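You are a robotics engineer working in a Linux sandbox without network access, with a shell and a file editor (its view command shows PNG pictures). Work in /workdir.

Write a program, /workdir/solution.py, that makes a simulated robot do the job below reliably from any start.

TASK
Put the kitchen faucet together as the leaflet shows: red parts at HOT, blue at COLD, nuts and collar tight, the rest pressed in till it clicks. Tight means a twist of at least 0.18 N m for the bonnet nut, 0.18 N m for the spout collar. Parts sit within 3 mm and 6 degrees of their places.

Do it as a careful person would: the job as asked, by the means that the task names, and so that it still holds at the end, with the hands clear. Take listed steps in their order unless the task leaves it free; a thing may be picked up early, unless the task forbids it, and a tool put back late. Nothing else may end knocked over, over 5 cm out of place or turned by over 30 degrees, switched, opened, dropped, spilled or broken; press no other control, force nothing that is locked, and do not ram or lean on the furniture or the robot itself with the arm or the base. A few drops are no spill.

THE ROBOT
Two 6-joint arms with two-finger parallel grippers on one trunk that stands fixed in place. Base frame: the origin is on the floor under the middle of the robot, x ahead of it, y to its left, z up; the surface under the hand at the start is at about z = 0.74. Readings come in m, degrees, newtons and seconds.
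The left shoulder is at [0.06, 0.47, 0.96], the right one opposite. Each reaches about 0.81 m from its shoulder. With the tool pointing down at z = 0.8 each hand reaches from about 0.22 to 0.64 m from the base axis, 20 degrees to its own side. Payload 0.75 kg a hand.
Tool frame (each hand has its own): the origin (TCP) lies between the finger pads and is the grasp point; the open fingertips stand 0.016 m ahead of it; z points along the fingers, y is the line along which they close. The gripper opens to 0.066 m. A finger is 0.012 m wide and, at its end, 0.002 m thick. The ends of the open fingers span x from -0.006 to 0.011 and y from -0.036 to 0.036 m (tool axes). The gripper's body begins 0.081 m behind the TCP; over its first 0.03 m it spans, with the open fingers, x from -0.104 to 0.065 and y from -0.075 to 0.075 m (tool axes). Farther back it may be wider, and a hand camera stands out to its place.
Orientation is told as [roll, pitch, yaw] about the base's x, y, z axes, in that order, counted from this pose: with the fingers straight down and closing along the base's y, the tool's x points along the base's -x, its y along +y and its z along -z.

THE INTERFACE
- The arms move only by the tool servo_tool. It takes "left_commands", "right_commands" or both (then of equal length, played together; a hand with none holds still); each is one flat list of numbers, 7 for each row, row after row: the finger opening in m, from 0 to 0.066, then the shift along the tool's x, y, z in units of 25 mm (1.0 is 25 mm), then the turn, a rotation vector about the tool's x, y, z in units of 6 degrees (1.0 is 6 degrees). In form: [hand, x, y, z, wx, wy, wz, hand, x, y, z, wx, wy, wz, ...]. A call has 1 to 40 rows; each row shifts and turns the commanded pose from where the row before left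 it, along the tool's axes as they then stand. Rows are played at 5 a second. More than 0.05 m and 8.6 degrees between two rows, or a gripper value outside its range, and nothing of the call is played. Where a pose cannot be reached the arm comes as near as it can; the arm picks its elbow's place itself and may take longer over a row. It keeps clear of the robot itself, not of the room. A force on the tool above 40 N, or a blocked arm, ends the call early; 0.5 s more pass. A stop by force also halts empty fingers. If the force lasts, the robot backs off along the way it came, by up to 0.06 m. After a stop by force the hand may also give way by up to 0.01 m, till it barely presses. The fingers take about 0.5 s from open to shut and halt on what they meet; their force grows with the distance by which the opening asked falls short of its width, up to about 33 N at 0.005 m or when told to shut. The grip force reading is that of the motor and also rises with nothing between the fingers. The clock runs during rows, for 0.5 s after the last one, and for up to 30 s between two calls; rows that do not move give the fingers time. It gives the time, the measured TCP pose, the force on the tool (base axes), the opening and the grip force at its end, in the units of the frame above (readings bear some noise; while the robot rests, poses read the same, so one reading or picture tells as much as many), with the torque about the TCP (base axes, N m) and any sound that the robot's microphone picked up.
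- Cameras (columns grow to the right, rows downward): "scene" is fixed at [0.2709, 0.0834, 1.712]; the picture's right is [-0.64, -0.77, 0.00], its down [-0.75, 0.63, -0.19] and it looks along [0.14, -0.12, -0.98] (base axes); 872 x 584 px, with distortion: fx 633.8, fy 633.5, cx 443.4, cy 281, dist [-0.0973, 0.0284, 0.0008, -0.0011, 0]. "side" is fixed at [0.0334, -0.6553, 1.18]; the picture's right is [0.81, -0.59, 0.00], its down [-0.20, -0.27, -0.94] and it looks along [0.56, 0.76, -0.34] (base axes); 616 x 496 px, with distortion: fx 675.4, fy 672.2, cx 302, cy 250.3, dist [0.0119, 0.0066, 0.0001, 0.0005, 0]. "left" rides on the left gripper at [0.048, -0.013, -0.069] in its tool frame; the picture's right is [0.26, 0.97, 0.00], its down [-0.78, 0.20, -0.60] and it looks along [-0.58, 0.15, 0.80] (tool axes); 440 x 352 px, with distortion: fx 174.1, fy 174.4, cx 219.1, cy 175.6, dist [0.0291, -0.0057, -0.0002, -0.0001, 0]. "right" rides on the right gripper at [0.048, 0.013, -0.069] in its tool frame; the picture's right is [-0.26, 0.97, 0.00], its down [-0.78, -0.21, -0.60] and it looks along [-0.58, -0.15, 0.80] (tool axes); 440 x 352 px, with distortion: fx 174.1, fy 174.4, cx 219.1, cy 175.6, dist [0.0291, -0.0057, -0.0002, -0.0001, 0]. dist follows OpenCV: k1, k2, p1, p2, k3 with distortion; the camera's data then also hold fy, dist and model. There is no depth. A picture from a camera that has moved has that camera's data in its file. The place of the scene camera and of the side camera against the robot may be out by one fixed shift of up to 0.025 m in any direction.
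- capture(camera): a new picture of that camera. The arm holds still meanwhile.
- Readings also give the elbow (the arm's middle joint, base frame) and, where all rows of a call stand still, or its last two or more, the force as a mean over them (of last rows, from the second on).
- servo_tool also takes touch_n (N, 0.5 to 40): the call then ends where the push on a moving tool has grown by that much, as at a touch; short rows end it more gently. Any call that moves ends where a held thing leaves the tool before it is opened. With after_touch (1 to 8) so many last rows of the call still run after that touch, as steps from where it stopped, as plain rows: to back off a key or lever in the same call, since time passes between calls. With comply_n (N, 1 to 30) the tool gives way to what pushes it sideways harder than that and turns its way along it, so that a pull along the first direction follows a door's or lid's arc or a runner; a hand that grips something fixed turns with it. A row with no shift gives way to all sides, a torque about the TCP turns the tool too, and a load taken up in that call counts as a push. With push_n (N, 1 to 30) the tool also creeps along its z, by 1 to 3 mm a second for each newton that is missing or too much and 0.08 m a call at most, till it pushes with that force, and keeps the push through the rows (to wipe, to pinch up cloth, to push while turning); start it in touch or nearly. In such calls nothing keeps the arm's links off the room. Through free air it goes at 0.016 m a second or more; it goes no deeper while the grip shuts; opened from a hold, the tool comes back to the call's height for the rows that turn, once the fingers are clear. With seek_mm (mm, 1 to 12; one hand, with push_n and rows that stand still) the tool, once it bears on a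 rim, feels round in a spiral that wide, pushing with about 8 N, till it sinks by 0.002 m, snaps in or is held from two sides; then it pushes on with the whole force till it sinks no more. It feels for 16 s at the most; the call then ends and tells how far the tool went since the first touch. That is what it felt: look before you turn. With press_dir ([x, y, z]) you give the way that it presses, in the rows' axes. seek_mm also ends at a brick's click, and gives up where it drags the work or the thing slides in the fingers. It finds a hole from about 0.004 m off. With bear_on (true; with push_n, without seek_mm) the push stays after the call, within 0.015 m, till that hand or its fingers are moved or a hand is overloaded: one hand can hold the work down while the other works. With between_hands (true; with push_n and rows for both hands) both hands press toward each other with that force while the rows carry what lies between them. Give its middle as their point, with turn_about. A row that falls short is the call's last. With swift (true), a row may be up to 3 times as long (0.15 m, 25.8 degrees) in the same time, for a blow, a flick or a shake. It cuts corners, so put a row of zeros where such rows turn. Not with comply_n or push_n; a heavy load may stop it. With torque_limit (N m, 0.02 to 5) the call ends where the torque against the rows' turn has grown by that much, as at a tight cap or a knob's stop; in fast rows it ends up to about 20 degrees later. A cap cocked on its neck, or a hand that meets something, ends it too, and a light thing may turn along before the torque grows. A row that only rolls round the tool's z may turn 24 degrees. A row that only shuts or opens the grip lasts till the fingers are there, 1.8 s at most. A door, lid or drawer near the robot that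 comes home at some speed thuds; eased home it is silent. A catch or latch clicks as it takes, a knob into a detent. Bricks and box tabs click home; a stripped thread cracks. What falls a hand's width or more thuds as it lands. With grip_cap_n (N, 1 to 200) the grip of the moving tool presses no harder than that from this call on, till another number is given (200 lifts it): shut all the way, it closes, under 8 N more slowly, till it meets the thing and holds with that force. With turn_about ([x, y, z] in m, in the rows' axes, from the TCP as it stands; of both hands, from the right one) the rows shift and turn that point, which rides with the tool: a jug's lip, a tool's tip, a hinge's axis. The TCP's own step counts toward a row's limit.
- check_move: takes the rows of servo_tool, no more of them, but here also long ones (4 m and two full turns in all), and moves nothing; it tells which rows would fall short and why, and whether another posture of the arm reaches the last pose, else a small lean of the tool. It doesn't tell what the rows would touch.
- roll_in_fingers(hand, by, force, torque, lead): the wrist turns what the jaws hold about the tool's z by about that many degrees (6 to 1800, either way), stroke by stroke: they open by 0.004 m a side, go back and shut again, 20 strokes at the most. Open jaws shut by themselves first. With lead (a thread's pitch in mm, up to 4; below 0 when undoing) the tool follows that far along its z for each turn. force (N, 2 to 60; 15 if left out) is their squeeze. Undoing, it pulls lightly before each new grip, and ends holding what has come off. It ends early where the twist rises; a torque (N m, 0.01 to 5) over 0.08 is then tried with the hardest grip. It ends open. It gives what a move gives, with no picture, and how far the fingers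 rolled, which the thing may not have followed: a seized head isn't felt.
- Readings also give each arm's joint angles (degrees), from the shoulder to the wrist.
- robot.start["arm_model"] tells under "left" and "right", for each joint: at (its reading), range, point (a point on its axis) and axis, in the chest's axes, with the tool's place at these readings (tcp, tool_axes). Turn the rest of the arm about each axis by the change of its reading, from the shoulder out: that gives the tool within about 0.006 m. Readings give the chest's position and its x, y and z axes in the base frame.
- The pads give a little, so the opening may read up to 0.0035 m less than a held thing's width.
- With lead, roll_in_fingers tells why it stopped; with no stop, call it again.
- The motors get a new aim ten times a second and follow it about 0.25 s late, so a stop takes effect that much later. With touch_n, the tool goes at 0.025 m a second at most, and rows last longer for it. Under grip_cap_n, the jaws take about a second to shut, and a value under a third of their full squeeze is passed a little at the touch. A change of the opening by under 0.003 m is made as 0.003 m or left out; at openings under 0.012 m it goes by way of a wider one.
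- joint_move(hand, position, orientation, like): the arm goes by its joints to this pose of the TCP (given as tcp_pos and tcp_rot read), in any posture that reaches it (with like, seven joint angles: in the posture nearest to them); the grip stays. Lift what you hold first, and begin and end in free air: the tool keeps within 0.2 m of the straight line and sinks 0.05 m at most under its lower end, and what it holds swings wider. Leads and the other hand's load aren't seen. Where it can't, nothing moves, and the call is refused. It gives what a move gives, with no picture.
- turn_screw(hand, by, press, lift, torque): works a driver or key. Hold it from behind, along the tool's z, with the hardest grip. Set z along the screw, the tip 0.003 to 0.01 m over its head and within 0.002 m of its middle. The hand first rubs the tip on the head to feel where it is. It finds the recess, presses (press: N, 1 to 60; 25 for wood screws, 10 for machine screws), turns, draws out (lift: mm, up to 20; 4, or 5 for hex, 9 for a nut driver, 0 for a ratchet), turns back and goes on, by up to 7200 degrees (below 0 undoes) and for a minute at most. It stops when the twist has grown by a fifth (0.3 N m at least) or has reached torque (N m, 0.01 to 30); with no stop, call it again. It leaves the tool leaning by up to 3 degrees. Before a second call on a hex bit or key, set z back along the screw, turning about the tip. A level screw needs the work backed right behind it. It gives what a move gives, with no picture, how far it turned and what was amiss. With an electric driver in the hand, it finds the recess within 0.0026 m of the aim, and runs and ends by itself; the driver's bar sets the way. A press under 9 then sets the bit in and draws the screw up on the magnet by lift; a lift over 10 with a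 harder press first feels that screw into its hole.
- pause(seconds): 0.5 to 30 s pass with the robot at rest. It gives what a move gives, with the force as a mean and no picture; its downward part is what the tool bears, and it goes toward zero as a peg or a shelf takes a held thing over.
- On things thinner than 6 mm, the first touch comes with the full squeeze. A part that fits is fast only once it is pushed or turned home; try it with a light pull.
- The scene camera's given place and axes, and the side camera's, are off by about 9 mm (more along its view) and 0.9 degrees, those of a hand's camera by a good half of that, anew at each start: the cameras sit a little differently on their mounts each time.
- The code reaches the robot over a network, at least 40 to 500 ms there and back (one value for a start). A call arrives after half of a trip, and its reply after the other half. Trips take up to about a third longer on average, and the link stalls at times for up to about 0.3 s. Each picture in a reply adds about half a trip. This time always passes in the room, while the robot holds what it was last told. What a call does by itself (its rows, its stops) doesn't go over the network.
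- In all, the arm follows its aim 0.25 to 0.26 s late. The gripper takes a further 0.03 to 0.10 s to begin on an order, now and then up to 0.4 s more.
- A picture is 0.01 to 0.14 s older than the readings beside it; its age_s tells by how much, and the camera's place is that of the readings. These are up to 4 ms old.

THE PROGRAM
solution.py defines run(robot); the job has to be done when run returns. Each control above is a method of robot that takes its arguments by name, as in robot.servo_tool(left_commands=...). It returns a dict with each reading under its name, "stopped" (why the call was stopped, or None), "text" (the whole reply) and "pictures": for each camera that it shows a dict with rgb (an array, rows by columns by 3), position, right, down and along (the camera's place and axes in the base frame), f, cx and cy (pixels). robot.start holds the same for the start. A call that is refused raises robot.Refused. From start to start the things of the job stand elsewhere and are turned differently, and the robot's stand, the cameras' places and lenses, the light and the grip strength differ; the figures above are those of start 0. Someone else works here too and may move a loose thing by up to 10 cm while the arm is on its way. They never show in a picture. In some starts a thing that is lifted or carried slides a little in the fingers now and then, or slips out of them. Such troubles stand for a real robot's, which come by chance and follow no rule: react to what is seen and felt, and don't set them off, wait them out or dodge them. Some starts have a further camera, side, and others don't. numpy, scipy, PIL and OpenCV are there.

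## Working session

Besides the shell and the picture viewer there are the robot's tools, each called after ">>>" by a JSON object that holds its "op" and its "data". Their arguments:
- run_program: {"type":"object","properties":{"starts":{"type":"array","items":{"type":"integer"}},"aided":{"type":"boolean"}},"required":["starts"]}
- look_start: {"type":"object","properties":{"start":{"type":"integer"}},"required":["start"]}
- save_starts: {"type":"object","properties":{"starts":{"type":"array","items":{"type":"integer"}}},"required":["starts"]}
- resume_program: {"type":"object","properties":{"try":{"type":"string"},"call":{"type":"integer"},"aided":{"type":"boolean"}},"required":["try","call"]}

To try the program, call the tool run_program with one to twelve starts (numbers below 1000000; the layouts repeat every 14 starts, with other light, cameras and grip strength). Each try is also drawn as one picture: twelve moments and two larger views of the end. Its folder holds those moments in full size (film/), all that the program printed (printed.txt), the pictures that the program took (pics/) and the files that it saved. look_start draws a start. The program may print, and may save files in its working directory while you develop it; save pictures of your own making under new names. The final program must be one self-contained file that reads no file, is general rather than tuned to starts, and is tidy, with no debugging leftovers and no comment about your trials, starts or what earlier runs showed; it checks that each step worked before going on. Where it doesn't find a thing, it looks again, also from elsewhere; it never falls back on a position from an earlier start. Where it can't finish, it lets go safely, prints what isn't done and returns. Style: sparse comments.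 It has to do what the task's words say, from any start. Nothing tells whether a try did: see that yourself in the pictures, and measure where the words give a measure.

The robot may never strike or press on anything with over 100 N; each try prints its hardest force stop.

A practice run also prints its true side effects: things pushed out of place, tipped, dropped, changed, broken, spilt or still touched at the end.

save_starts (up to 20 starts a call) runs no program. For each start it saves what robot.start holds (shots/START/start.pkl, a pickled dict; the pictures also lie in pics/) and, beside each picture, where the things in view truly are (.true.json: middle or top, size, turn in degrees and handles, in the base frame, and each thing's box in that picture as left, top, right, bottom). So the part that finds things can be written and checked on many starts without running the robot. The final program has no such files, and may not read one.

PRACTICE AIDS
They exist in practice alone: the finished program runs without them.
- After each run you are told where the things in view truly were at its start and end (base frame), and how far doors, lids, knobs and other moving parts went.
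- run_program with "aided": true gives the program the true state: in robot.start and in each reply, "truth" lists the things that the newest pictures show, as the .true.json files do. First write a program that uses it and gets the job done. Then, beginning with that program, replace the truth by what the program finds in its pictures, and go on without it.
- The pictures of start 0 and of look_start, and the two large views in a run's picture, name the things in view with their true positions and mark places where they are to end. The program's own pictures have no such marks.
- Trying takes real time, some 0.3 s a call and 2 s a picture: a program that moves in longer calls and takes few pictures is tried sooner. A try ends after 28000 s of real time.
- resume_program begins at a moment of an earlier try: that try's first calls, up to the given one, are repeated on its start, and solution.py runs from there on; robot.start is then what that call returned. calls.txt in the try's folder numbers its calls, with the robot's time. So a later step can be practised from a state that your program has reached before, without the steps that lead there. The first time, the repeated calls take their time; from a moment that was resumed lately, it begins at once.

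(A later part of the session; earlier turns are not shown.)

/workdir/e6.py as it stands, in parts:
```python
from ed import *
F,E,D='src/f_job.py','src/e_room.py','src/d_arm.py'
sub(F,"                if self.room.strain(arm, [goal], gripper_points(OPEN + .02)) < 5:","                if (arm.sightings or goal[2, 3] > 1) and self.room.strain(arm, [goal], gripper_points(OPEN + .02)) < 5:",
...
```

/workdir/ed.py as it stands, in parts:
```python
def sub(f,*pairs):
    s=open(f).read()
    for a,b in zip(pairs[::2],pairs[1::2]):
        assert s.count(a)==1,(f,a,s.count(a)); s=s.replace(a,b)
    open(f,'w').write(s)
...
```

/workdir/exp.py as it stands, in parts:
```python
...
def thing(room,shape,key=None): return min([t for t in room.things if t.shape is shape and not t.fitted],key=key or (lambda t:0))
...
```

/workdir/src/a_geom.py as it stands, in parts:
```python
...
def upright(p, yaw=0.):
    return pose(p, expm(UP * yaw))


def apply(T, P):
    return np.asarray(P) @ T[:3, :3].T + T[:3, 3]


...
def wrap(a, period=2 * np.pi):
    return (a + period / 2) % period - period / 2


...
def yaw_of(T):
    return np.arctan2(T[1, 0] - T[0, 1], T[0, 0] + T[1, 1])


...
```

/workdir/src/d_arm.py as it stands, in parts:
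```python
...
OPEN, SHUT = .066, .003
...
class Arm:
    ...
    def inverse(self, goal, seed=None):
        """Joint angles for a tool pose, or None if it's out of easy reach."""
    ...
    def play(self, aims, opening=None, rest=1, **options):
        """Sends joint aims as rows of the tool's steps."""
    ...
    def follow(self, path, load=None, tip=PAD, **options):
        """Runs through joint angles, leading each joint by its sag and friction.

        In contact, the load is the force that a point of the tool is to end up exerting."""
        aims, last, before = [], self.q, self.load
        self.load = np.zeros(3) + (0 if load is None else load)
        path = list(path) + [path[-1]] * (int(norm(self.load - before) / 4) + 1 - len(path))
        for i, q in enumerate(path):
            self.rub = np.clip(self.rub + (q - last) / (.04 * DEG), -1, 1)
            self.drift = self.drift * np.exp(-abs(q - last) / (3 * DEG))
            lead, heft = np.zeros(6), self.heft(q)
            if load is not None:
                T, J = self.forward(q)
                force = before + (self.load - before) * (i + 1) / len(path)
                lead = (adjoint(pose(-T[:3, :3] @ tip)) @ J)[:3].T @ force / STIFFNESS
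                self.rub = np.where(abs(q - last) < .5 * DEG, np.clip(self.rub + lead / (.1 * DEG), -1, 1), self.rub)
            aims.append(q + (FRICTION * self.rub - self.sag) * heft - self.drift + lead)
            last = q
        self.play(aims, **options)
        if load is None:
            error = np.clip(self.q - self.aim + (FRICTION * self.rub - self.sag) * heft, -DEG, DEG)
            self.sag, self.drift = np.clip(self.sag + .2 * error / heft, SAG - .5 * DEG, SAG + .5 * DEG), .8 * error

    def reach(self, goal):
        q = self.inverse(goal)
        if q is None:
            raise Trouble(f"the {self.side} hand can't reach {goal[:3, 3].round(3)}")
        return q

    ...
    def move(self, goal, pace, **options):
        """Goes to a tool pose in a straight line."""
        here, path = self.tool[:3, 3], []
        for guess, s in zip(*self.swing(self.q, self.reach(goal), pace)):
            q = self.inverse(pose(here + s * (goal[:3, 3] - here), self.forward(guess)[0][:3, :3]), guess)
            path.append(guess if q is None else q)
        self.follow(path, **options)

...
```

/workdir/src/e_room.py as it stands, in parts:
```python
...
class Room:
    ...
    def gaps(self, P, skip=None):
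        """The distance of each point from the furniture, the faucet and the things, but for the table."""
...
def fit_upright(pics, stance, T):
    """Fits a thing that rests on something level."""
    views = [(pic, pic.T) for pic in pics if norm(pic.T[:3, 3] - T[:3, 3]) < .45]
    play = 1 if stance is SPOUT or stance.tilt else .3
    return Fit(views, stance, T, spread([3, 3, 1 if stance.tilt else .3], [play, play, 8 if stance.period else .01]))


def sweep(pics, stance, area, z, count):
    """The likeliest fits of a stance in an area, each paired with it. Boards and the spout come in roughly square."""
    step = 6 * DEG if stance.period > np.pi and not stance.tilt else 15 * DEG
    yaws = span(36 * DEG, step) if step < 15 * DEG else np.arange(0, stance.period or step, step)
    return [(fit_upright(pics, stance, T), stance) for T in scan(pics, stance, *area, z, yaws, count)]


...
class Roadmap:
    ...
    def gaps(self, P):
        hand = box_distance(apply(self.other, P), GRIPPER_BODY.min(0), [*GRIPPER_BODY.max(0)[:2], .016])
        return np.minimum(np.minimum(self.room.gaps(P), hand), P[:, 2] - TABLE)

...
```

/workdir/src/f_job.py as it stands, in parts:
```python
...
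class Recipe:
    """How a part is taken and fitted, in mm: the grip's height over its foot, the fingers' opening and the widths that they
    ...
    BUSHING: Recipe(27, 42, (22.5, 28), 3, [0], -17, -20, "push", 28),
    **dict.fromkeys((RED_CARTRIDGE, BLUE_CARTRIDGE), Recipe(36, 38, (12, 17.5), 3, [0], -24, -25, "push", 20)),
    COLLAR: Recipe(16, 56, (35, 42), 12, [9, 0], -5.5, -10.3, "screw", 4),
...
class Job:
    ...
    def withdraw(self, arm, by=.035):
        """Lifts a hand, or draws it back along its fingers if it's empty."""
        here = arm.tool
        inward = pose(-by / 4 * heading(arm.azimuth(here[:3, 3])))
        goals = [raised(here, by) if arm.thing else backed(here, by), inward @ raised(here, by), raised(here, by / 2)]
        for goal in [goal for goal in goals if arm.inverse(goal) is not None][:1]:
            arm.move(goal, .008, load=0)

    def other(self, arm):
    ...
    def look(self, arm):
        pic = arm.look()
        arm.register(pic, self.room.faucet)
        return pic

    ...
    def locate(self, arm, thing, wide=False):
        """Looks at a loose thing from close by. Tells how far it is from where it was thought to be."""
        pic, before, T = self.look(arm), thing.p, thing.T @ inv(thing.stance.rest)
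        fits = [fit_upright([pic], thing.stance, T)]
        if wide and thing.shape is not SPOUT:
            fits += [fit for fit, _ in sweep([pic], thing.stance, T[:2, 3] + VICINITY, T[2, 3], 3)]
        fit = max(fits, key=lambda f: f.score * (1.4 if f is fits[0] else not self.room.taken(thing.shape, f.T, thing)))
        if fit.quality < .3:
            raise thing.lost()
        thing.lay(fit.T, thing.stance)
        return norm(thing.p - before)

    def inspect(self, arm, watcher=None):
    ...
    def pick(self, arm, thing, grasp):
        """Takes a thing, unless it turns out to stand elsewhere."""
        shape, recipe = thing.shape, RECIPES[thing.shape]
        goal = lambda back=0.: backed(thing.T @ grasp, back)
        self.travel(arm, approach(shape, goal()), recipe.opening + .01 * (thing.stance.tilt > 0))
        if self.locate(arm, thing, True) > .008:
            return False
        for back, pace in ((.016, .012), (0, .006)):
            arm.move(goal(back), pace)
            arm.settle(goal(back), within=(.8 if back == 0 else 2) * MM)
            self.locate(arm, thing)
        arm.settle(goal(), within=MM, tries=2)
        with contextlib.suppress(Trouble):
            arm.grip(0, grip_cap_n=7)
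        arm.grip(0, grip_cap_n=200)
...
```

```bash
cd /workdir && cat devjob.py && cat stub.sh build.sh o.sh ed.py && cat lib.py && cat t42.py && cat t88.py && ls runs | tail -30
```

```text
from dev import *
import json,functools
from PIL import Image
NAMES={'red valve cartridge':RED_CARTRIDGE,'blue valve cartridge':BLUE_CARTRIDGE,'red index button':RED_BUTTON,'blue index button':BLUE_BUTTON,'bonnet nut':NUT,'spout collar':COLLAR,'cross handle':HANDLE,'spout bushing':BUSHING,'spout board':SPOUT_BOARD,'cartridge board':CARTRIDGE_BOARD,'gooseneck spout':SPOUT}
class DevStop(Exception): pass
G=dict(job=None,rb=None,B=None,pics=[],depth=0)
def true_base(arms):
    l,r=[apply(pose(a.errors[:3])@a.base,a.points[1]) for a in arms]; d=l-r
    return upright((l+r)/2*[1,1,0],np.arctan2(d[1],d[0])-np.pi/2)@pose([-.06,0,0])
def f1(x): return '['+' '.join(f'{v:.1f}' for v in np.ravel(x))+']'
def yawof(T): return np.degrees(logm(T[:3,:3])[2])
def tiltof(T): return np.degrees(np.arccos(np.clip(T[2,2],-1,1)))
def tru(shape,p):
    rb=G['rb']; B=G['B'] if G['B'] is not None else true_base(G['job'].arms)
    c=[t for t in rb.truth or [] if NAMES.get(t['name']) is shape]
    if not c: return ''
    pos=lambda t:apply(B@upright([*t['centre'][:2],t['foot_top_z'][0]],(t['yaw']+90)*DEG),[.0565*(shape is SPOUT),0,0])
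    t=min(c,key=lambda t:norm(pos(t)-p))
    return f"| true-est {f1((pos(t)-p)*1000)} yaw {t['yaw']+90:.0f} tilt {t['tilt']}"
def log(*a): rb=G['rb']; say(rb.n,f't{rb.time:.0f}',*a)
def state(a): return f"{a.side[0]} F{f1(a.force)} Mz {a.torque[2]:.2f} w {a.width*1000:.1f}"
def partstate(a):
    T=a.tool@a.held; port=min((HOT,MIDDLE,COLD),key=lambda c:norm((T[:3,3]-c)[:2]))+PORT_TOP*UP
    return f"foot{f1((T[:3,3]-port)*1000)} tilt{f1(np.degrees(T[:2,2]))}"+(f" yaw {yawof(T):.1f}" if a.thing.shape.period else '')
def hook(cls,name,after=None,before=None):
    f=getattr(cls,name)
    @functools.wraps(f)
    def g(*a,**k):
        if G['rb'] is None: return f(*a,**k)
        c=before(*a,**k) if before else None
        r=f(*a,**k)
        if after: after(r,c,*a,**k)
        return r
    setattr(cls,name,g)
def note(pic,L):
    if G['pics']: G['pics'][-1]['L']+=L
def a_look(pic,c,a): G['pics'].append(dict(n=G['rb'].n,side=a.side,T=pic.T,eye=a.eye,w=a.width,L=[],tag='',q=a.q,held=a.held if a.thing else None)); 
hook(Arm,'look',a_look)
def a_reg(ok,T0,a,pic,model=None):
    P=next(P for P in G['pics'][::-1] if P['q'] is pic.q or (P['q']==pic.q).all()); P['T']=pic.T; P['ok']=ok; G['reg']='reg'+(f1((untwist(inv(T0)@pic.T)*S6)[:3]) if ok else '-')
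hook(Arm,'register',a_reg,lambda a,pic,model=None:pic.T)
def shname(s): return next(k for k,v in SHAPES.items() if v is s)
def mark(tag,*L):
    P=G['pics'][-1]; P['tag']=tag; P['L']+=[(shname(s),T) for s,T in L]
_fu=fit_upright
def b_loc(job,a,th,wide=False): G['fits']=[]; return th.T
def a_loc(d,T0,job,a,th,wide=False):
    f=min(G['fits'],key=lambda f:norm(f.T@th.stance.rest-th.T)); mark('locate',(th.shape,th.T))
    log('  locate',G['reg'],f'q {f.quality:.2f} s {f.support:.0f} alt',f1([10*g.quality for g in G['fits'] if norm(g.T-f.T)>.004 and g.quality>.25]),'d',f1((untwist(inv(T0)@th.T)*S6)[[0,1,5]]),tru(th.shape,th.p))
import lib
def fit_upright_logged(*a):
    f=_fu(*a); G.setdefault('fits',[]).append(f); return f
lib.__dict__['fit_upright']=fit_upright_logged
hook(Job,'locate',a_loc,b_loc)
def a_insp(f,h0,job,a,w=None):
    T=a.tool@a.held
    for P in G['pics'][-1-bool(w):]: P['tag']='inspect'; P['L'].append((shname(BARE_SPOUT if a.thing.shape is SPOUT else a.thing.shape),T))
    log('  inspect'+'-SLID'*bool(norm((inv(G['g0'])@a.gripped)[:2,2:])>1e-6),G['reg'],f'q {f.quality:.2f} s {f.support:.0f} d',f1((np.r_[apply(a.held,RECIPES[a.thing.shape].grip*UP)-apply(h0,RECIPES[a.thing.shape].grip*UP),logm(a.held[:3,:3]@h0[:3,:3].T)])*S6),f'w {a.width*1000:.1f}',partstate(a),tru(a.thing.shape,T[:3,3]))
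hook(Job,'inspect',a_insp,lambda job,a,w=None:(G.__setitem__('g0',a.gripped),a.held)[1])
hook(Arm,'seek',lambda r,c,a:log('   SEEK',str(G['rb'].log[-2][-1]['stopped'])[30:70],state(a),partstate(a),a.sounds))
def a_find(path,t0,rm):
    if len(rm.nodes)>2 or not path: log('  way',rm.arm.side[0],len(path),'rows',len(rm.nodes),'nodes',len(rm.edges),'edges',f'{time.process_time()-t0:.1f}s','toll',f'{rm.toll(path).max():.1f}' if path else '-')
hook(Roadmap,'find',a_find,lambda rm:time.process_time())
_search=search
def search_logged(*a,**k):
    G['last_fit']=f=_search(*a,**k); return f
lib.__dict__['search']=search_logged
def a_check(r,c,job,a,th,port): mark('check',(th.shape,G['last_fit'].T)); log('  CHECK',th.shape.name,G['reg'],f'rise {(r if r is not None else np.nan)*1000:.1f} q {G["last_fit"].quality:.2f} yaw {yawof(th.T):.1f}',tru(th.shape,port+UP*(PORT_TOP+RECIPES[th.shape].home)))
hook(Job,'check',a_check)
def b_pick(job,a,th,g):
    T=th.T@g; log(' pick',a.side,th.shape.name,f1(th.p*1000),f'az {np.degrees(np.arctan2(-T[1,1]*0-T[0,1],T[1,1])):.0f} lean {np.degrees(np.arccos(-T[2,2])):.0f} strain {job.room.strain(a,[T],gripper_points(RECIPES[th.shape].opening),th):.1f}')
hook(Job,'pick',None,b_pick)
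hook(Arm,'jump',None,lambda a,q:log('   STOP',str(a.reply['stopped'])[:110],a.reply.get('heard') or '') if a.reply.get('stopped') and 'sank' not in str(a.reply['stopped']) else None)
hook(Job,'set_down',lambda r,c,job,a,s,st:log(' set down'),lambda job,a,s,st:log(' set_down',f1(s*1000),'tilt',round(st.tilt/DEG)))
hook(Job,'berth',lambda r,c,*a,**k:G.__setitem__('berth',r))
hook(Job,'strokes',lambda r,c,*a:log('  strokes',r[0].side,np.degrees(r[1]).round(),np.degrees(r[2][[0,-1]]).round()))
lib.__dict__['print']=lambda *a:log('TROUBLE',*[str(x)[:200] for x in a]) if G['rb'] else print(*a)
def a_follow(r,c,a,path,load=None,tip=None,**k):
    if load is not None and a.thing and norm((a.tool@a.held)[:2,3]*[1,0])<.01 and abs((a.tool@a.held)[1,3])<.12: log(f'   push {norm(a.load):.0f}',state(a),partstate(a),a.reply.get('heard') or '')
    elif load is not None and not a.thing and a.opening==0: G.setdefault('mz',[]).append(f"{a.torque[2]*100:.0f}"+(a.reply.get('heard') or '')); G['last']=state(a)
    elif G.get('mz'): log('   stroke',' '.join(G.pop('mz')),G['last'])
    elif a.reply.get('heard'): log('   heard',a.reply['heard'])
hook(Arm,'follow',a_follow)
hook(Arm,'follow',lambda r,c,a,path,load=None,tip=None,**k:G.setdefault('moves',[]).append(dict(n=G['rb'].n,side=a.side,q0=c[0],aim0=c[1],goal=path[-1],prev=path[-2] if len(path)>1 else c[0],rows=len(path),aim=a.aim,q=a.q,rub=a.rub,heft=a.heft(a.q),load=load is not None,held=a.thing.shape.name if a.thing else '',w=a.width)),lambda a,*x,**k:(a.q,a.aim))
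hook(Arm,'grip',lambda r,c,a,o,**k:log('  grip',state(a),a.squeeze,a.reply.get('heard') or '') if o==0 and k.get('grip_cap_n')==200 else None)
def a_stock(r,c,room,pics):
    job=G['job']; rb=G['rb']
    log('stock',len(pics),'pics:',', '.join(f"{t.shape.name} {f1(t.p*1000)}"+(f" TILT {t.stance.tilt/DEG:.0f}" if t.stance.tilt else '') for t in room.things if t.state!=FITTED))
    if G['B'] is not None and rb.truth:
        seen={(t['name'],tuple(t['centre'][:2])):t for l in rb.log[-36:] for t in l[-1].get('truth') or []}
        log('TRUTH',', '.join(f"{t['name']} {f1(apply(G['B'],t['centre'])*1000)} t{t['tilt']}" for t in seen.values() if t['name'] in NAMES))
        G['stocks']=G.get('stocks',0)+1
        if G['stocks']>4: G['stocks']=0; raise DevStop('dev: enough surveys')
    if G['B'] is None and rb.truth:
        B=true_base(job.arms); seen={(t['name'],tuple(t['centre'][:2])):t for l in rb.log[-40:] for t in l[-1].get('truth') or []}; P=[];Q=[]
        for t in seen.values():
            sh=NAMES.get(t['name'])
            for th in room.things:
                if th.shape is sh and isinstance(sh,Part) and sh is not SPOUT and norm((apply(B,t['centre'])-th.p)[:2])<.02: P.append(t['centre'][:2]); Q.append(th.p[:2])
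        P,Q=np.array(P),np.array(Q); z=lambda X:(X-X.mean(0))@[1,1j]; ang=np.angle((z(Q)*z(P).conj()).sum()); R=expm(UP*ang); G['B']=pose(np.r_[Q.mean(0),0]-R@np.r_[P.mean(0),0],R); log('B',f1(G['B'][:3,3]*1000),np.degrees(ang).round(1))
hook(Room,'take_stock',a_stock)
def save(name):
    job=G['job']; rb=G['rb']
    P(open(f'ck_{name}.pkl','wb')).dump((rb.n,[{k:v for k,v in a.__dict__.items() if k!='robot'} for a in job.arms],dict(room=job.room,done=job.done,B=G['B'],rest={k:v for k,v in job.__dict__.items() if k not in('arms','room','done','arm','faults','robot')})))
def b_build(job,shape,port): G['stocks']=0; save(job.done); log('STEP',job.done,shape.name,f'cpu {time.process_time():.0f}')
def load(path,rb):
    arms,ex=restore(path,rb); job=Job.__new__(Job); job.__dict__.update(ex.get('rest',{})); job.arm=None; job.robot=rb; job.arms,job.room,job.done=arms,ex['room'],ex['done']; G['B']=ex['B']
    job.faults=(Trouble,getattr(rb,'Refused',Trouble)); job.__dict__.setdefault('surveys',1)
    for a in arms:
        a.__dict__.setdefault('failures',[])
        if isinstance(a.sightings,list): a.sightings={tuple(q):(s,w) for q,s,w in a.sightings}
    for t in job.room.things: t.__dict__.setdefault('state',FITTED if t.__dict__.get('fitted') else LOOSE); t.__dict__.setdefault('home',False); t.__dict__.setdefault('doubtful',False); t.__dict__.setdefault('stance',t.shape)
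    return job
def final():
    rb=G['rb']
    if not rb.truth: return
    T={}
    for c in('scene','left','right'):
        for t in rb.capture(camera=c).get('truth') or []: T[t['name'],tuple(t['centre'])]=t
    rb.truth=list(T.values()); bad=[]
    for sh,port in STEPS:
        s=tru(sh,port+UP*(PORT_TOP+RECIPES[sh].home)); say('FINAL',sh.name,s)
def dump():
    pickle.dump(G.pop('moves',[]),open('moves.pkl','wb')); pickle.dump(G['pics'],open('pics.pkl','wb')); pickle.dump([(n,name,{a:b for a,b in k.items() if not a.endswith('commands')},r) for n,name,k,r in G['rb'].log],open('log.pkl','wb'))
def driver(ck=None,upto=len(STEPS),only=None,prep=None):
    def run(robot):
        rb=Proxy(robot); LOG[0]=None; G.update(rb=rb,B=None,pics=[]); t0=time.process_time()
        try:
            if ck:
                job=G['job']=load(ck,rb)
                for a in job.arms: a.read(robot.start) if a.side+'_tcp_pos' in robot.start else None
            else:
                job=G['job']=Job(rb); job.begin()
            try:
                for i in range(job.done,upto):
                    if prep: prep(job,i)
                    if only is None or i in only: b_build(job,*STEPS[i]); job.persist(STEPS[i][0].name,job.build,*STEPS[i])
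                    job.done+=1
                save(job.done)
            except (Trouble,robot.Refused,DevStop) as t: log('GAVE UP',t); print('GAVE UP',t)
            job.leave(); final(); log('END done',job.done,f'cpu {time.process_time()-t0:.0f}'); print('done',job.done)
        except Exception: say(traceback.format_exc()); print(traceback.format_exc()[-500:])
        finally: dump()
    return run
def picture(run,d):
    f=d['file']; j=json.load(open(f+'.json')); j=j.get('camera',j); j['rgb']=np.array(Image.open(f+'.png').convert('RGB')); p=Picture(j); p.T=d['T']
    for h in gripper_hulls(d['w']): p.cover(apply(inv(d['eye']),h))
    return p

def pictures(run):
    import glob
    D=pickle.load(open(f'/workdir/runs/{run}/pics.pkl','rb'))
    F=sorted((f[:-5] for f in glob.glob(f'/workdir/runs/{run}/pics/*.json') if f.endswith(('left.json','right.json')) and not os.path.basename(f).startswith('000')),key=lambda f:int(os.path.basename(f).split('_')[0]))
    if not glob.glob(f'/workdir/runs/{run}/pics/000*'): F=F[1:]
    for d,f in zip(D,F): d['file']=f; assert f.endswith(d['side']),(d['n'],f)
    return D

def shift(job,shape,spot,k=0):
    th=[t for t in job.room.things if t.shape is shape and t.state==LOOSE][k]; spot=np.array([*spot,TABLE])
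    s,arm,grasp=job.plan(th,spot,shape); log('DEV shift',shape.name,s)
    if arm and job.pick(arm,th,grasp): job.set_down(arm,spot,shape)
hook(Job,'tamp',lambda r,c,job,th,port:log('  tamped',r),lambda job,th,port:log(' TAMP'))
hook(Descent,'push',lambda r,c,d,z,force=0:None if d.arm.thing else log(f'   tamp {force}',state(d.arm),f'level {d.level*1000:.1f}',d.arm.sounds))
hook(Job,'overhead',lambda r,c,job:(G.setdefault('scenes',[]).append((G['rb'].n,r.T if r else None)),None if r else log('  no overhead')))
def a_exam(r,c,job,th):
    for P in G['pics'][c:]: P['tag']='examine'; P['L'].append((shname(th.stance),th.T@inv(th.stance.rest)))
    log('  EXAMINE',th.shape.name,len(G['pics'])-c,'views -> tilt',round(th.stance.tilt/DEG),f1(th.p*1000),tru(th.shape,th.p))
hook(Job,'examine',a_exam,lambda job,th:len(G['pics']))
#!/bin/sh
cd /workdir && printf "import sys; sys.path.insert(0,'/workdir')\nfrom devjob import *\nrun=driver($1)\n" > solution.py
#!/bin/sh
cd /workdir && cat src/*.py > solution.py && python -c "import ast;ast.parse(open('solution.py').read())" && wc -l solution.py
d=$(ls -d runs/* | tail -1); [ -n "$2" ] && d=runs/$2; echo $d; sed 's/  */ /g; s/\[ /[/g; s/ \]/]/g' $d/out.txt | tail -n +${1:-1} | cut -c1-${W:-260}
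def sub(f,*pairs):
    s=open(f).read()
    for a,b in zip(pairs[::2],pairs[1::2]):
        assert s.count(a)==1,(f,a,s.count(a)); s=s.replace(a,b)
    open(f,'w').write(s)
def between(f,a,b,new):
    s=open(f).read(); assert s.count(a)==1,(a,s.count(a)); i=s.index(a); j=s.index(b,i+1) if b else len(s); open(f,'w').write(s[:i]+new+s[j:])
import glob as _g
for _f in sorted(_g.glob('/workdir/src/*.py')): exec(compile(open(_f).read(),_f,'exec'))
import pickle,sys,time
from mont import mont
np.set_printoptions(precision=2,suppress=True,linewidth=190)
S6=np.r_[[1000]*3,[1/DEG]*3]
def overlay(pic,L,s=2,gamma=.7,crop=None,mask=True):
    """L: list of (T model->camera, model, colour)"""
    im=cv2.resize((255*(np.clip(pic.rgb[...,::-1],0,255)/255.)**gamma).astype(np.uint8),None,fx=s,fy=s,interpolation=cv2.INTER_CUBIC)
    if mask:
        cs=cv2.findContours(cv2.resize(1-pic.free,None,fx=s,fy=s,interpolation=cv2.INTER_NEAREST),cv2.RETR_LIST,cv2.CHAIN_APPROX_SIMPLE)[0]; cv2.drawContours(im,cs,-1,(255,128,0),1)
    for T,model,col in L:
        E=model(inv(T)[:3,3]); u,n,ok=pic.project(T,E)
        for p in u[ok]: cv2.circle(im,tuple(np.round(((p+.5)*s-.5)*16).astype(int).tolist()),12,col,-1,cv2.LINE_AA,4)
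    if crop is not None: im=im[crop[1]*s:crop[3]*s,crop[0]*s:crop[2]*s]
    return im
from devjob import *
run=sys.argv[1]; ns=[int(x) for x in sys.argv[2].split(',')]; s=float(sys.argv[3]) if len(sys.argv)>3 else 2
crop=eval(sys.argv[4]) if len(sys.argv)>4 else None
D=pictures(run); ims=[]
for d in D:
    if d['n'] in ns:
        p=picture(run,d); L=[(inv(p.T)@T,SHAPES[k],(0,255,0)) for k,T in d['L']]
        im=overlay(p,L,int(s),crop=crop); cv2.putText(im,f"{d['n']} {d['tag']}",(5,15),0,.5,(0,255,255),1); ims.append(im)
mont(ims,cols=int(sys.argv[5]) if len(sys.argv)>5 else 2)
from devjob import *
import glob,types
def episodes(run):
    D=pictures(run); Lg={n:r for n,name,k,r in pickle.load(open(f'runs/{run}/log.pkl','rb'))}
    B=None
    for f in sorted(glob.glob(f'runs/{run}/ck_*.pkl')):
        try: B=U(open(f,'rb')).load()[2]['B']; break
        except Exception as e: pass
    E=[]; last=None
    for d in D:
        if d['tag']=='inspect' and d['held'] is not None and d['L'] and isinstance(SHAPES[d['L'][-1][0]],Part) and 'SPOUT' not in d['L'][-1][0]:
            sh=SHAPES[d['L'][-1][0]]
            if last!='inspect': E.append((sh,[]))
            T=d['T']@inv(d['eye'])@d['held']
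            c=[t for t in Lg[d['n']].get('truth') or [] if NAMES.get(t['name']) is sh]
            t=min(c,key=lambda t:norm(apply(B,t['centre'])-T[:3,3])) if c else None
            E[-1][1].append((d,(apply(B,t['centre']),t['tilt']) if t else None))
        last=d['tag']
    return E
if __name__=='__main__':
    out=[]
    for r in sorted(glob.glob('runs/03[3-9]_start*')+glob.glob('runs/043_start*')):
        run=r[5:]
        try: E=episodes(run)
        except Exception as e: print(run,'skip',repr(e)[:80]); continue
        out+=[(run,shname(sh),L) for sh,L in E]
    pickle.dump(out,open('/tmp/eps.pkl','wb')); print(len(out),sum(len(e[2]) for e in out))
036_start83
037_start84
038_start78
039_start79
039_start83
039_start87
039_start88
039_start89
039_start90
039_start91
039_start92
039_start93
039_start94
039_start95
039_start96
040_start83
041_start93
042_start93
043_start100
043_start101
043_start102
043_start103
043_start104
043_start105
043_start106
043_start107
043_start108
043_start97
043_start98
043_start99
```

```bash
cd /workdir && grep -n "STOP\|TROUBLE" runs/043_start100/out.txt runs/043_start104/out.txt | cut -c1-250; W=200 sh o.sh 1 043_start100 | grep -v "TRUTH" | cut -d' ' -f1,3- | awk '$1>=960 && $1<=1030'; cat t87.py; python t87.py 043
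```

```text
runs/043_start100/out.txt:111:320 t564 TROUBLE bonnet nut: the bonnet nut isn't in its place
runs/043_start100/out.txt:283:964 t1662    STOP stopped in row 17 (left hand): the arm was blocked (hand on something outside); the commanded pose is now the  
runs/043_start100/out.txt:284:965 t1662 TROUBLE cross handle: stopped in row 17 (left hand): the arm was blocked (hand on something outside); the commanded pose is now the measured one
runs/043_start100/out.txt:287:967 t1666 TROUBLE cross handle: no free way for the left hand to [-0.15  0.06  0.81]
runs/043_start100/out.txt:290:969 t1677 TROUBLE cross handle: no free way for the left hand to [-0.19  0.06  0.81]
runs/043_start100/out.txt:291:971 t1687    STOP stopped in row 5 (left hand): the arm was blocked (hand on something outside); the commanded pose is now the m 
runs/043_start100/out.txt:294:972 t1688 TROUBLE cross handle: no free way for the left hand to [-0.15  0.06  0.81]
runs/043_start100/out.txt:310:1003 t1764 TROUBLE cross handle: the left hand can't reach [-0.17  0.04  0.79]
runs/043_start104/out.txt:76:172 t338 TROUBLE spout collar: the spout collar isn't in its place
runs/043_start104/out.txt:221:715 t1402    STOP stopped in row 17 (left hand): the arm was blocked (hand on something outside); the commanded pose is now the  
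runs/043_start104/out.txt:222:716 t1403 TROUBLE cross handle: stopped in row 17 (left hand): the arm was blocked (hand on something outside); the commanded pose is now the measured one
960 CHECK spout reg[-0.0 -0.1 -0.1] rise -0.7 q 0.71 yaw 0.4 | true-est [2.0 0.3 0.0] yaw 1 tilt 0
960 STEP 7 cross handle cpu 154
960 pick left cross handle [-165.5 51.4 740.0] az -120 lean 20 strain 1.3
961 way l 26 rows 72 nodes 6 edges 0.8s toll 0.8
963 locate reg- q 0.57 s 78 alt [4.3] d [-6.8 1.0 -90.7] | true-est [-0.8 6.4 -0.1] yaw 14 tilt 0
964 STOP stopped in row 17 (left hand): the arm was blocked (hand on something outside); the commanded pose is now the 
965 TROUBLE cross handle: stopped in row 17 (left hand): the arm was blocked (hand on something outside); the commanded pose is now the measured one
967 pick left cross handle [-164.8 44.6 740.1] az -121 lean 28 strain 2.0
967 way l 0 rows 272 nodes 260 edges 6.7s toll -
967 TROUBLE cross handle: no free way for the left hand to [-0.15 0.06 0.81]
969 pick left cross handle [-164.8 44.6 740.1] az -31 lean 35 strain 2.8
969 way l 0 rows 277 nodes 258 edges 5.7s toll -
969 TROUBLE cross handle: no free way for the left hand to [-0.19 0.06 0.81]
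971 STOP stopped in row 5 (left hand): the arm was blocked (hand on something outside); the commanded pose is now the m 
972 pick left cross handle [-164.8 44.6 740.1] az -121 lean 28 strain 6.0
972 way l 0 rows 264 nodes 257 edges 6.1s toll -
972 TROUBLE cross handle: no free way for the left hand to [-0.15 0.06 0.81]
974 pick right cross handle [-164.8 44.6 740.1] az 59 lean 35 strain 0.8
974 way l 39 rows 164 nodes 87 edges 7.0s toll 0.0
975 way r 18 rows 75 nodes 10 edges 0.9s toll 0.0
977 locate reg[0.4 0.2 0.1] q 0.59 s 78 alt [2.6] d [0.2 6.6 -2.4] | true-est [0.7 -0.0 0.0] yaw 14 tilt 0
981 locate reg[0.1 -0.1 0.0] q 0.63 s 84 alt [] d [0.2 0.1 -1.3] | true-est [0.5 -0.2 0.1] yaw 14 tilt 0
984 locate reg[-0.1 -0.2 0.0] q 0.56 s 70 alt [] d [-0.0 0.1 0.5] | true-est [0.5 -0.3 0.1] yaw 14 tilt 0
986 grip r F[-3.0 -6.5 2.3] Mz -0.03 w 29.7 30.6 
989 inspect-SLID reg- q 0.56 s 58 d [-3.1 0.0 6.0 0.1 -18.9 0.4] w 26.1 foot[-160.7 -37.3 -58.4] tilt[-10.3 -15.1] yaw 10.4 | true-est [-5.0 -9.3 -9.6] yaw 11 tilt 15
989 set_down [-166.7 51.6 740.0] tilt 0
991 inspect reg[-0.0 0.2 0.1] q 0.55 s 57 d [0.3 -0.1 -0.0 0.1 0.3 0.2] w 26.1 foot[-167.3 50.3 -64.6] tilt[0.2 0.2] yaw -15.3 | true-est [-3.3 -2.3 0.6] yaw -16 tilt 3
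1000 set down
1000 pick left cross handle [-166.6 52.3 740.0] az 30 lean 20 strain 1.5
1000 way r 26 rows 67 nodes 23 edges 1.4s toll 3.2
1001 way l 18 rows 75 nodes 9 edges 1.0s toll 2.0
1003 locate reg[3.3 0.7 2.0] q 0.59 s 78 alt [3.2] d [-2.9 -3.5 91.1] | true-est [0.7 -0.7 -0.0] yaw -15 tilt 0
1003 TROUBLE cross handle: the left hand can't reach [-0.17 0.04 0.79]
1003 pick left cross handle [-170.3 49.7 740.0] az 31 lean 20 strain 1.5
1005 locate reg[0.1 -0.2 -0.0] q 0.57 s 76 alt [2.7] d [0.1 -0.0 -0.7] | true-est [0.6 -0.7 0.0] yaw -15 tilt 0
1008 locate reg[-0.1 -0.0 -0.0] q 0.59 s 76 alt [] d [-0.1 0.1 -0.8] | true-est [0.7 -0.7 0.0] yaw -15 tilt 0
1012 locate reg[-0.0 0.2 0.1] q 0.52 s 68 alt [] d [0.6 -0.4 0.2] | true-est [0.1 -1.1 -0.0] yaw -15 tilt 0
1014 grip l F[-2.0 4.1 1.9] Mz 0.11 w 27.9 32.1 
1017 inspect reg[-0.1 -0.2 -0.0] q 0.59 s 60 d [0.3 0.2 -0.9 -0.3 -0.2 -0.6] w 27.6 foot[-171.1 49.3 -56.5] tilt[0.3 -0.5] yaw 75.6 | true-est [0.5 -0.3 -1.5] yaw -15 tilt 1
1017 way l 24 rows 58 nodes 13 edges 0.9s toll 1.9
1019 inspect reg[-0.1 -0.2 -0.1] q 0.55 s 55 d [-0.4 -0.1 0.4 0.1 0.2 0.1] w 27.6 foot[-0.6 1.1 46.6] tilt[0.5 -0.6] yaw -0.3 | true-est [-1.1 0.6 0.4] yaw 269 tilt 1
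1025 inspect reg[0.1 -0.1 0.2] q 0.57 s 57 d [-0.2 -0.0 0.0 0.0 -0.2 0.1] w 27.6 foot[1.2 0.5 34.0] tilt[0.2 0.5] yaw 0.5 | true-est [-0.9 1.1 0.0] yaw 270 tilt 1
1030 inspect reg[0.0 -0.0 0.2] q 0.59 s 59 d [0.4 0.1 -0.1 -0.0 -0.1 0.2] w 27.3 foot[-1.7 1.5 32.6] tilt[0.4 -0.1] yaw 0.2 | true-est [-1.0 1.1 0.4] yaw 270 tilt 0
import pickle,glob,sys
for f in sorted(glob.glob('runs/%s*/log.pkl'%(sys.argv[1] if len(sys.argv)>1 else '0[34]'))):
    last=None; out=[]
    for n,name,k,r in pickle.load(open(f,'rb')):
        v=[(x,y) for x,y in r.items() if 'hardest' in x]
        if v and v!=last: out.append((n,[(x[8:18],y) for x,y in v])); last=v
    if out: print(f[5:-8],out)
043_start100 [(964, [('press of b', '47 N')]), (971, [('press of b', '84 N')])]
043_start104 [(715, [('press of b', '44 N')])]
```

```bash
cd /workdir && python - <<'E'
from ed import *
sub('src/f_job.py',
'''        """Looks at a loose thing from close by. Tells how far it is from where it was thought to be."""
        pic, before, T = self.look(arm), thing.p, thing.T @ inv(thing.stance.rest)
        fits = [fit_upright([pic], thing.stance, T)]
        if wide and thing.shape is not SPOUT:
            fits += [fit for fit, _ in sweep([pic], thing.stance, T[:2, 3] + VICINITY, T[2, 3], 3)]
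''','''        """Looks at a loose thing from close by. Tells whether it stands about as it was thought to."""
        pic, stance, T = self.look(arm), thing.stance, thing.T @ inv(thing.stance.rest)
        fits = [fit_upright([pic], stance, T)]
        if wide and thing.shape is not SPOUT:
            fits += [fit for fit, _ in sweep([pic], stance, T[:2, 3] + VICINITY, T[2, 3], 3)]
''',
'''        thing.lay(fit.T, thing.stance)
        return norm(thing.p - before)
''','''        yaw = yaw_of(inv(T) @ fit.T)
        turn = wrap(yaw, stance.period) if stance.period else 0
        thing.lay(fit.T @ upright(0, turn - yaw), stance)
        return norm((fit.T - T)[:3, 3]) < .008 and abs(turn) < 12 * DEG
''',
'''        if self.locate(arm, thing, True) > .008:
''','''        if not self.locate(arm, thing, True):
''',
'''Recipe(36, 38, (12, 17.5)''','''Recipe(37, 38, (12, 17.5)''',
'''        for goal in [goal for goal in goals if arm.inverse(goal) is not None][:1]:
            arm.move(goal, .008, load=0)
''','''        goals.sort(key=lambda goal: self.room.gaps(apply(goal, GRIPPER_BODY)).min() < 0)
        for goal in [goal for goal in goals if arm.inverse(goal) is not None][:1]:
            arm.move(goal, .008, load=0)
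''')
sub('src/d_arm.py',
'''        aims, last, before = [], self.q, self.load
''','''        aims, start, last, before = [], self.q, self.q, self.load
''',
'''        self.play(aims, **options)
        if load is None:
''','''        try:
            self.play(aims, **options)
        except Trouble:
            if load is None and self.width > SHUT:
                self.retrace([start, *path])
            raise
        if load is None:
''',
'''    def reach(self, goal):
''','''    def retrace(self, way):
        """Goes back along a way on which the arm was stopped."""
        got = norm(np.array(way) - self.q, axis=1).argmin()
        self.follow(way[max(got - 1, 0)::-1], load=0)

    def reach(self, goal):
''')
E
sed -i 's/f=min(G\[.fits.\],key=lambda f:norm(f.T@th.stance.rest-th.T))/f=min(G["fits"],key=lambda f:norm((f.T@th.stance.rest-th.T)[:3,3]))/' devjob.py; grep -n 'f=min' devjob.py | cut -c1-140
W=220 sh o.sh 1 043_start107 | grep -v "way \|TRUTH" | cut -d' ' -f1,3- | awk '$1>=870 && $1<=945'; cat t75.py t78.py | head -80
```

```text
48:    f=min(G["fits"],key=lambda f:norm((f.T@th.stance.rest-th.T)[:3,3])); mark('locate',(th.shape,th.T))
873 grip r F[7.1 2.0 0.0] Mz 0.07 w 17.1 32.9 
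877 inspect reg[-0.1 0.1 -0.1] q 0.66 s 64 d [-1.9 0.0 -2.4 -0.2 -0.1 0.3] w 17.1 foot[35.3 -91.9 -31.3] tilt[-0.9 -0.1] yaw 1.3 | true-est [0.7 1.3 -2.7] yaw 5 tilt 1
882 inspect reg[0.7 -0.2 -0.4] q 0.52 s 283 d [-0.0 -0.0 1.1 -1.1 0.0 -1.5] w 17.1 foot[2.2 -1.2 28.8] tilt[-0.2 0.8] yaw 2.3 | true-est [2.7 2.0 -0.8] yaw 4 tilt 1
890 inspect reg[-0.4 0.2 -0.0] q 0.49 s 268 d [0.3 -0.1 0.1 3.5 -0.3 3.6] w 17.1 foot[-0.3 -0.2 18.5] tilt[-0.4 0.2] yaw -4.4 | true-est [2.3 1.1 -0.5] yaw 2 tilt 1
898 inspect-SLID reg[-0.1 0.1 -0.0] q 0.60 s 324 d [0.0 0.1 -0.7 -3.4 -0.3 -3.3] w 17.1 foot[1.2 -0.6 19.3] tilt[-0.1 0.0] yaw 5.2 | true-est [2.4 1.4 -0.3] yaw 7 tilt 1
906 inspect reg[-0.1 0.0 -0.0] q 0.49 s 267 d [-0.0 -0.0 0.7 0.2 0.2 0.1] w 17.1 foot[2.8 0.6 19.1] tilt[-0.4 0.4] yaw -0.2 | true-est [1.2 1.2 -0.1] yaw 2 tilt 1
911 push 0 r F[4.5 2.6 3.3] Mz 0.05 w 17.1 foot[1.8 1.0 13.4] tilt[-0.5 -0.2] yaw -0.2 
912 push 3 r F[-6.1 -3.4 0.1] Mz -0.03 w 17.1 foot[-0.3 -1.5 9.8] tilt[0.2 0.4] yaw -0.3 
913 push 0 r F[-2.1 -1.9 3.1] Mz 0.01 w 17.1 foot[0.4 -1.2 -22.7] tilt[-0.1 0.6] yaw 0.5 
916 inspect reg[-0.1 -0.0 0.0] q 0.49 s 222 d [1.0 0.1 0.4 -0.3 -0.2 0.2] w 17.1 foot[-0.2 -1.5 -23.7] tilt[0.2 0.4] yaw 0.5 | true-est [3.2 1.4 -0.3] yaw 1 tilt 1
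923 inspect reg[-0.0 -0.0 -0.0] q 0.50 s 226 d [0.1 -0.2 1.4 1.5 0.0 1.7] w 17.1 foot[0.3 0.4 -24.0] tilt[0.2 0.6] yaw -1.2 | true-est [2.7 1.4 1.0] yaw 2 tilt 2
924 push 4 r F[-4.2 -1.1 3.9] Mz -0.09 w 17.3 foot[0.3 0.5 -26.8] tilt[-0.1 -0.1] yaw -0.1 
925 push 8 r F[-10.0 -5.2 8.8] Mz -0.01 w 17.1 foot[0.1 0.3 -26.9] tilt[0.3 -0.1] yaw -0.1 
926 push 12 r F[-7.2 -5.0 13.1] Mz -0.07 w 17.1 foot[0.1 0.3 -27.1] tilt[0.1 -0.1] yaw 0.2 
927 push 16 r F[-3.0 -2.6 15.7] Mz 0.12 w 17.1 foot[-0.2 -0.1 -28.1] tilt[0.1 0.0] yaw 0.2 snap
928 push 0 r F[6.8 2.8 6.7] Mz 0.06 w 17.1 foot[-0.3 0.3 -28.2] tilt[0.1 -0.1] yaw 0.2 
931 CHECK spout reg- rise -1.0 q 0.71 yaw 2.4 | true-est [2.0 -0.2 0.0] yaw 3 tilt 0
931 STEP 7 cross handle cpu 164
931 pick left cross handle [-166.3 51.3 740.0] az 30 lean 28 strain 2.1
934 locate reg[1.9 -0.0 1.0] q 0.50 s 66 alt [2.8 2.7] d [-1.3 0.5 -0.6] | true-est [0.7 -0.3 0.0] yaw -17 tilt 0
936 locate reg[0.1 0.1 0.1] q 0.57 s 74 alt [] d [0.2 -0.2 0.8] | true-est [0.4 -0.5 0.1] yaw -17 tilt 0
939 locate reg[0.1 0.0 0.0] q 0.58 s 75 alt [] d [0.1 0.5 -2.0] | true-est [0.9 -0.7 0.1] yaw -17 tilt 0
943 grip l F[3.4 -8.3 0.1] Mz 0.03 w 27.8 32.8 
from t67 import *
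def spout_views(run):
    """list of (n, own dict, watcher pic, scene pic, est T, true T)"""
    R=rooms(run); log=pickle.load(open(f'runs/{run}/log.pkl','rb')); tr={n:r.get('truth') for n,name,k,r in log}
    B=U(open(sorted(glob.glob(f'runs/{run}/ck_*.pkl'))[0],'rb')).load()[2]['B']; D=pictures(run); out=[]
    F=sorted(glob.glob(f'runs/{run}/pics/*_scene.json'),key=lambda f:int(os.path.basename(f).split('_')[0]))
    for i,d in enumerate(D):
        if d['tag']=='inspect' and d['held'] is None and d['L']:
            room=([r for n,r in R if n<=d['n']] or [Room()])[-1]; pic=picture(run,d); T=d['L'][0][1]
            k=int(os.path.basename(d['file']).split('_')[0]); f=f'runs/{run}/pics/{k+1:03d}_scene'; sc=None
            if os.path.exists(f+'.json'):
                j=json.load(open(f+'.json')); j=j.get('camera',j); j['rgb']=np.array(Image.open(f+'.png').convert('RGB')); sc=Picture(j); sc.T=B@sc.T
                fit=find_faucet(sc,room.faucet,spread(20,1.2))
                if fit: sc.T=inv(fit.T)@sc.T; sc.fit=fit
                else: sc=None
            t=[t for t in tr[d['n']] if t['name']=='gooseneck spout'][0]
            Tt=B@upright([*t['centre'][:2],t['foot_top_z'][0]],(t['yaw']+90)*DEG)@pose([.055,0,0])
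            out.append((d['n'],D[i-1],pic,sc,T,Tt,t))
    return out
if __name__=='__main__':
    run=sys.argv[1]; ims=[]; ns=[int(x) for x in sys.argv[2].split(',')]
    for n,own,pic,sc,T,Tt,t in spout_views(run):
        print(n,'err',f1((T[:3,3]-Tt[:3,3])*1000),'scene',sc and (round(sc.fit.quality,2),round(sc.fit.support)))
        for name,V in(('watch',[(pic,pic.T)]),('scene',[(sc,sc.T)]),('own',[(picture(run,own),own['T'])])):
            fs=[Fit(V,BARE_SPOUT,pose(z*UP)@Tt,spread([2,2,.1],[1.5,1.5,4]),(3,2,1.5,1.5)) for z in span(.02,.004)]
            print('   ',name,f1([f.score for f in fs]))
        if n in ns:
            for p in (pic,sc,picture(run,own)):
                u=p.pixels(apply(inv(p.T)@T,[[-.055,0,.15]]))[0].astype(int); c=[max(u[0]-90,0),max(u[1]-90,0)]; c+=[c[0]+180,c[1]+180]
                ims.append(overlay(p,[(inv(p.T)@T,BARE_SPOUT,(0,0,255))],3,crop=c,mask=False))
    mont(ims,cols=3)
from t77 import *
for run in sys.argv[1:]:
    o=[]
    for d,p,T,t in own_views(run):
        if not (abs(T[1,3])<.03 and t['foot_top_z'][0]<.835):
            s=SPOUT.slip(p,inv(p.T)@T); o.append(f"{d['n']}: {(T[2,3]-t['foot_top_z'][0])*1000:.1f}>{(T[2,3]+s-t['foot_top_z'][0])*1000:.1f}")
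    print(run,'  '.join(o))
```

```bash
cd /workdir && rm -f v/*.png; python t42.py 043_start107 880,881,896,897,914,915 2 None 2; grep -h "FINAL spout |" runs/03[3-9]*/out.txt runs/043*/out.txt | awk '{print $(NF-2)}' | sort | uniq -c
```

```text
      3 -1
     25 0
      9 1
      2 3
      1 4
      1 8
```

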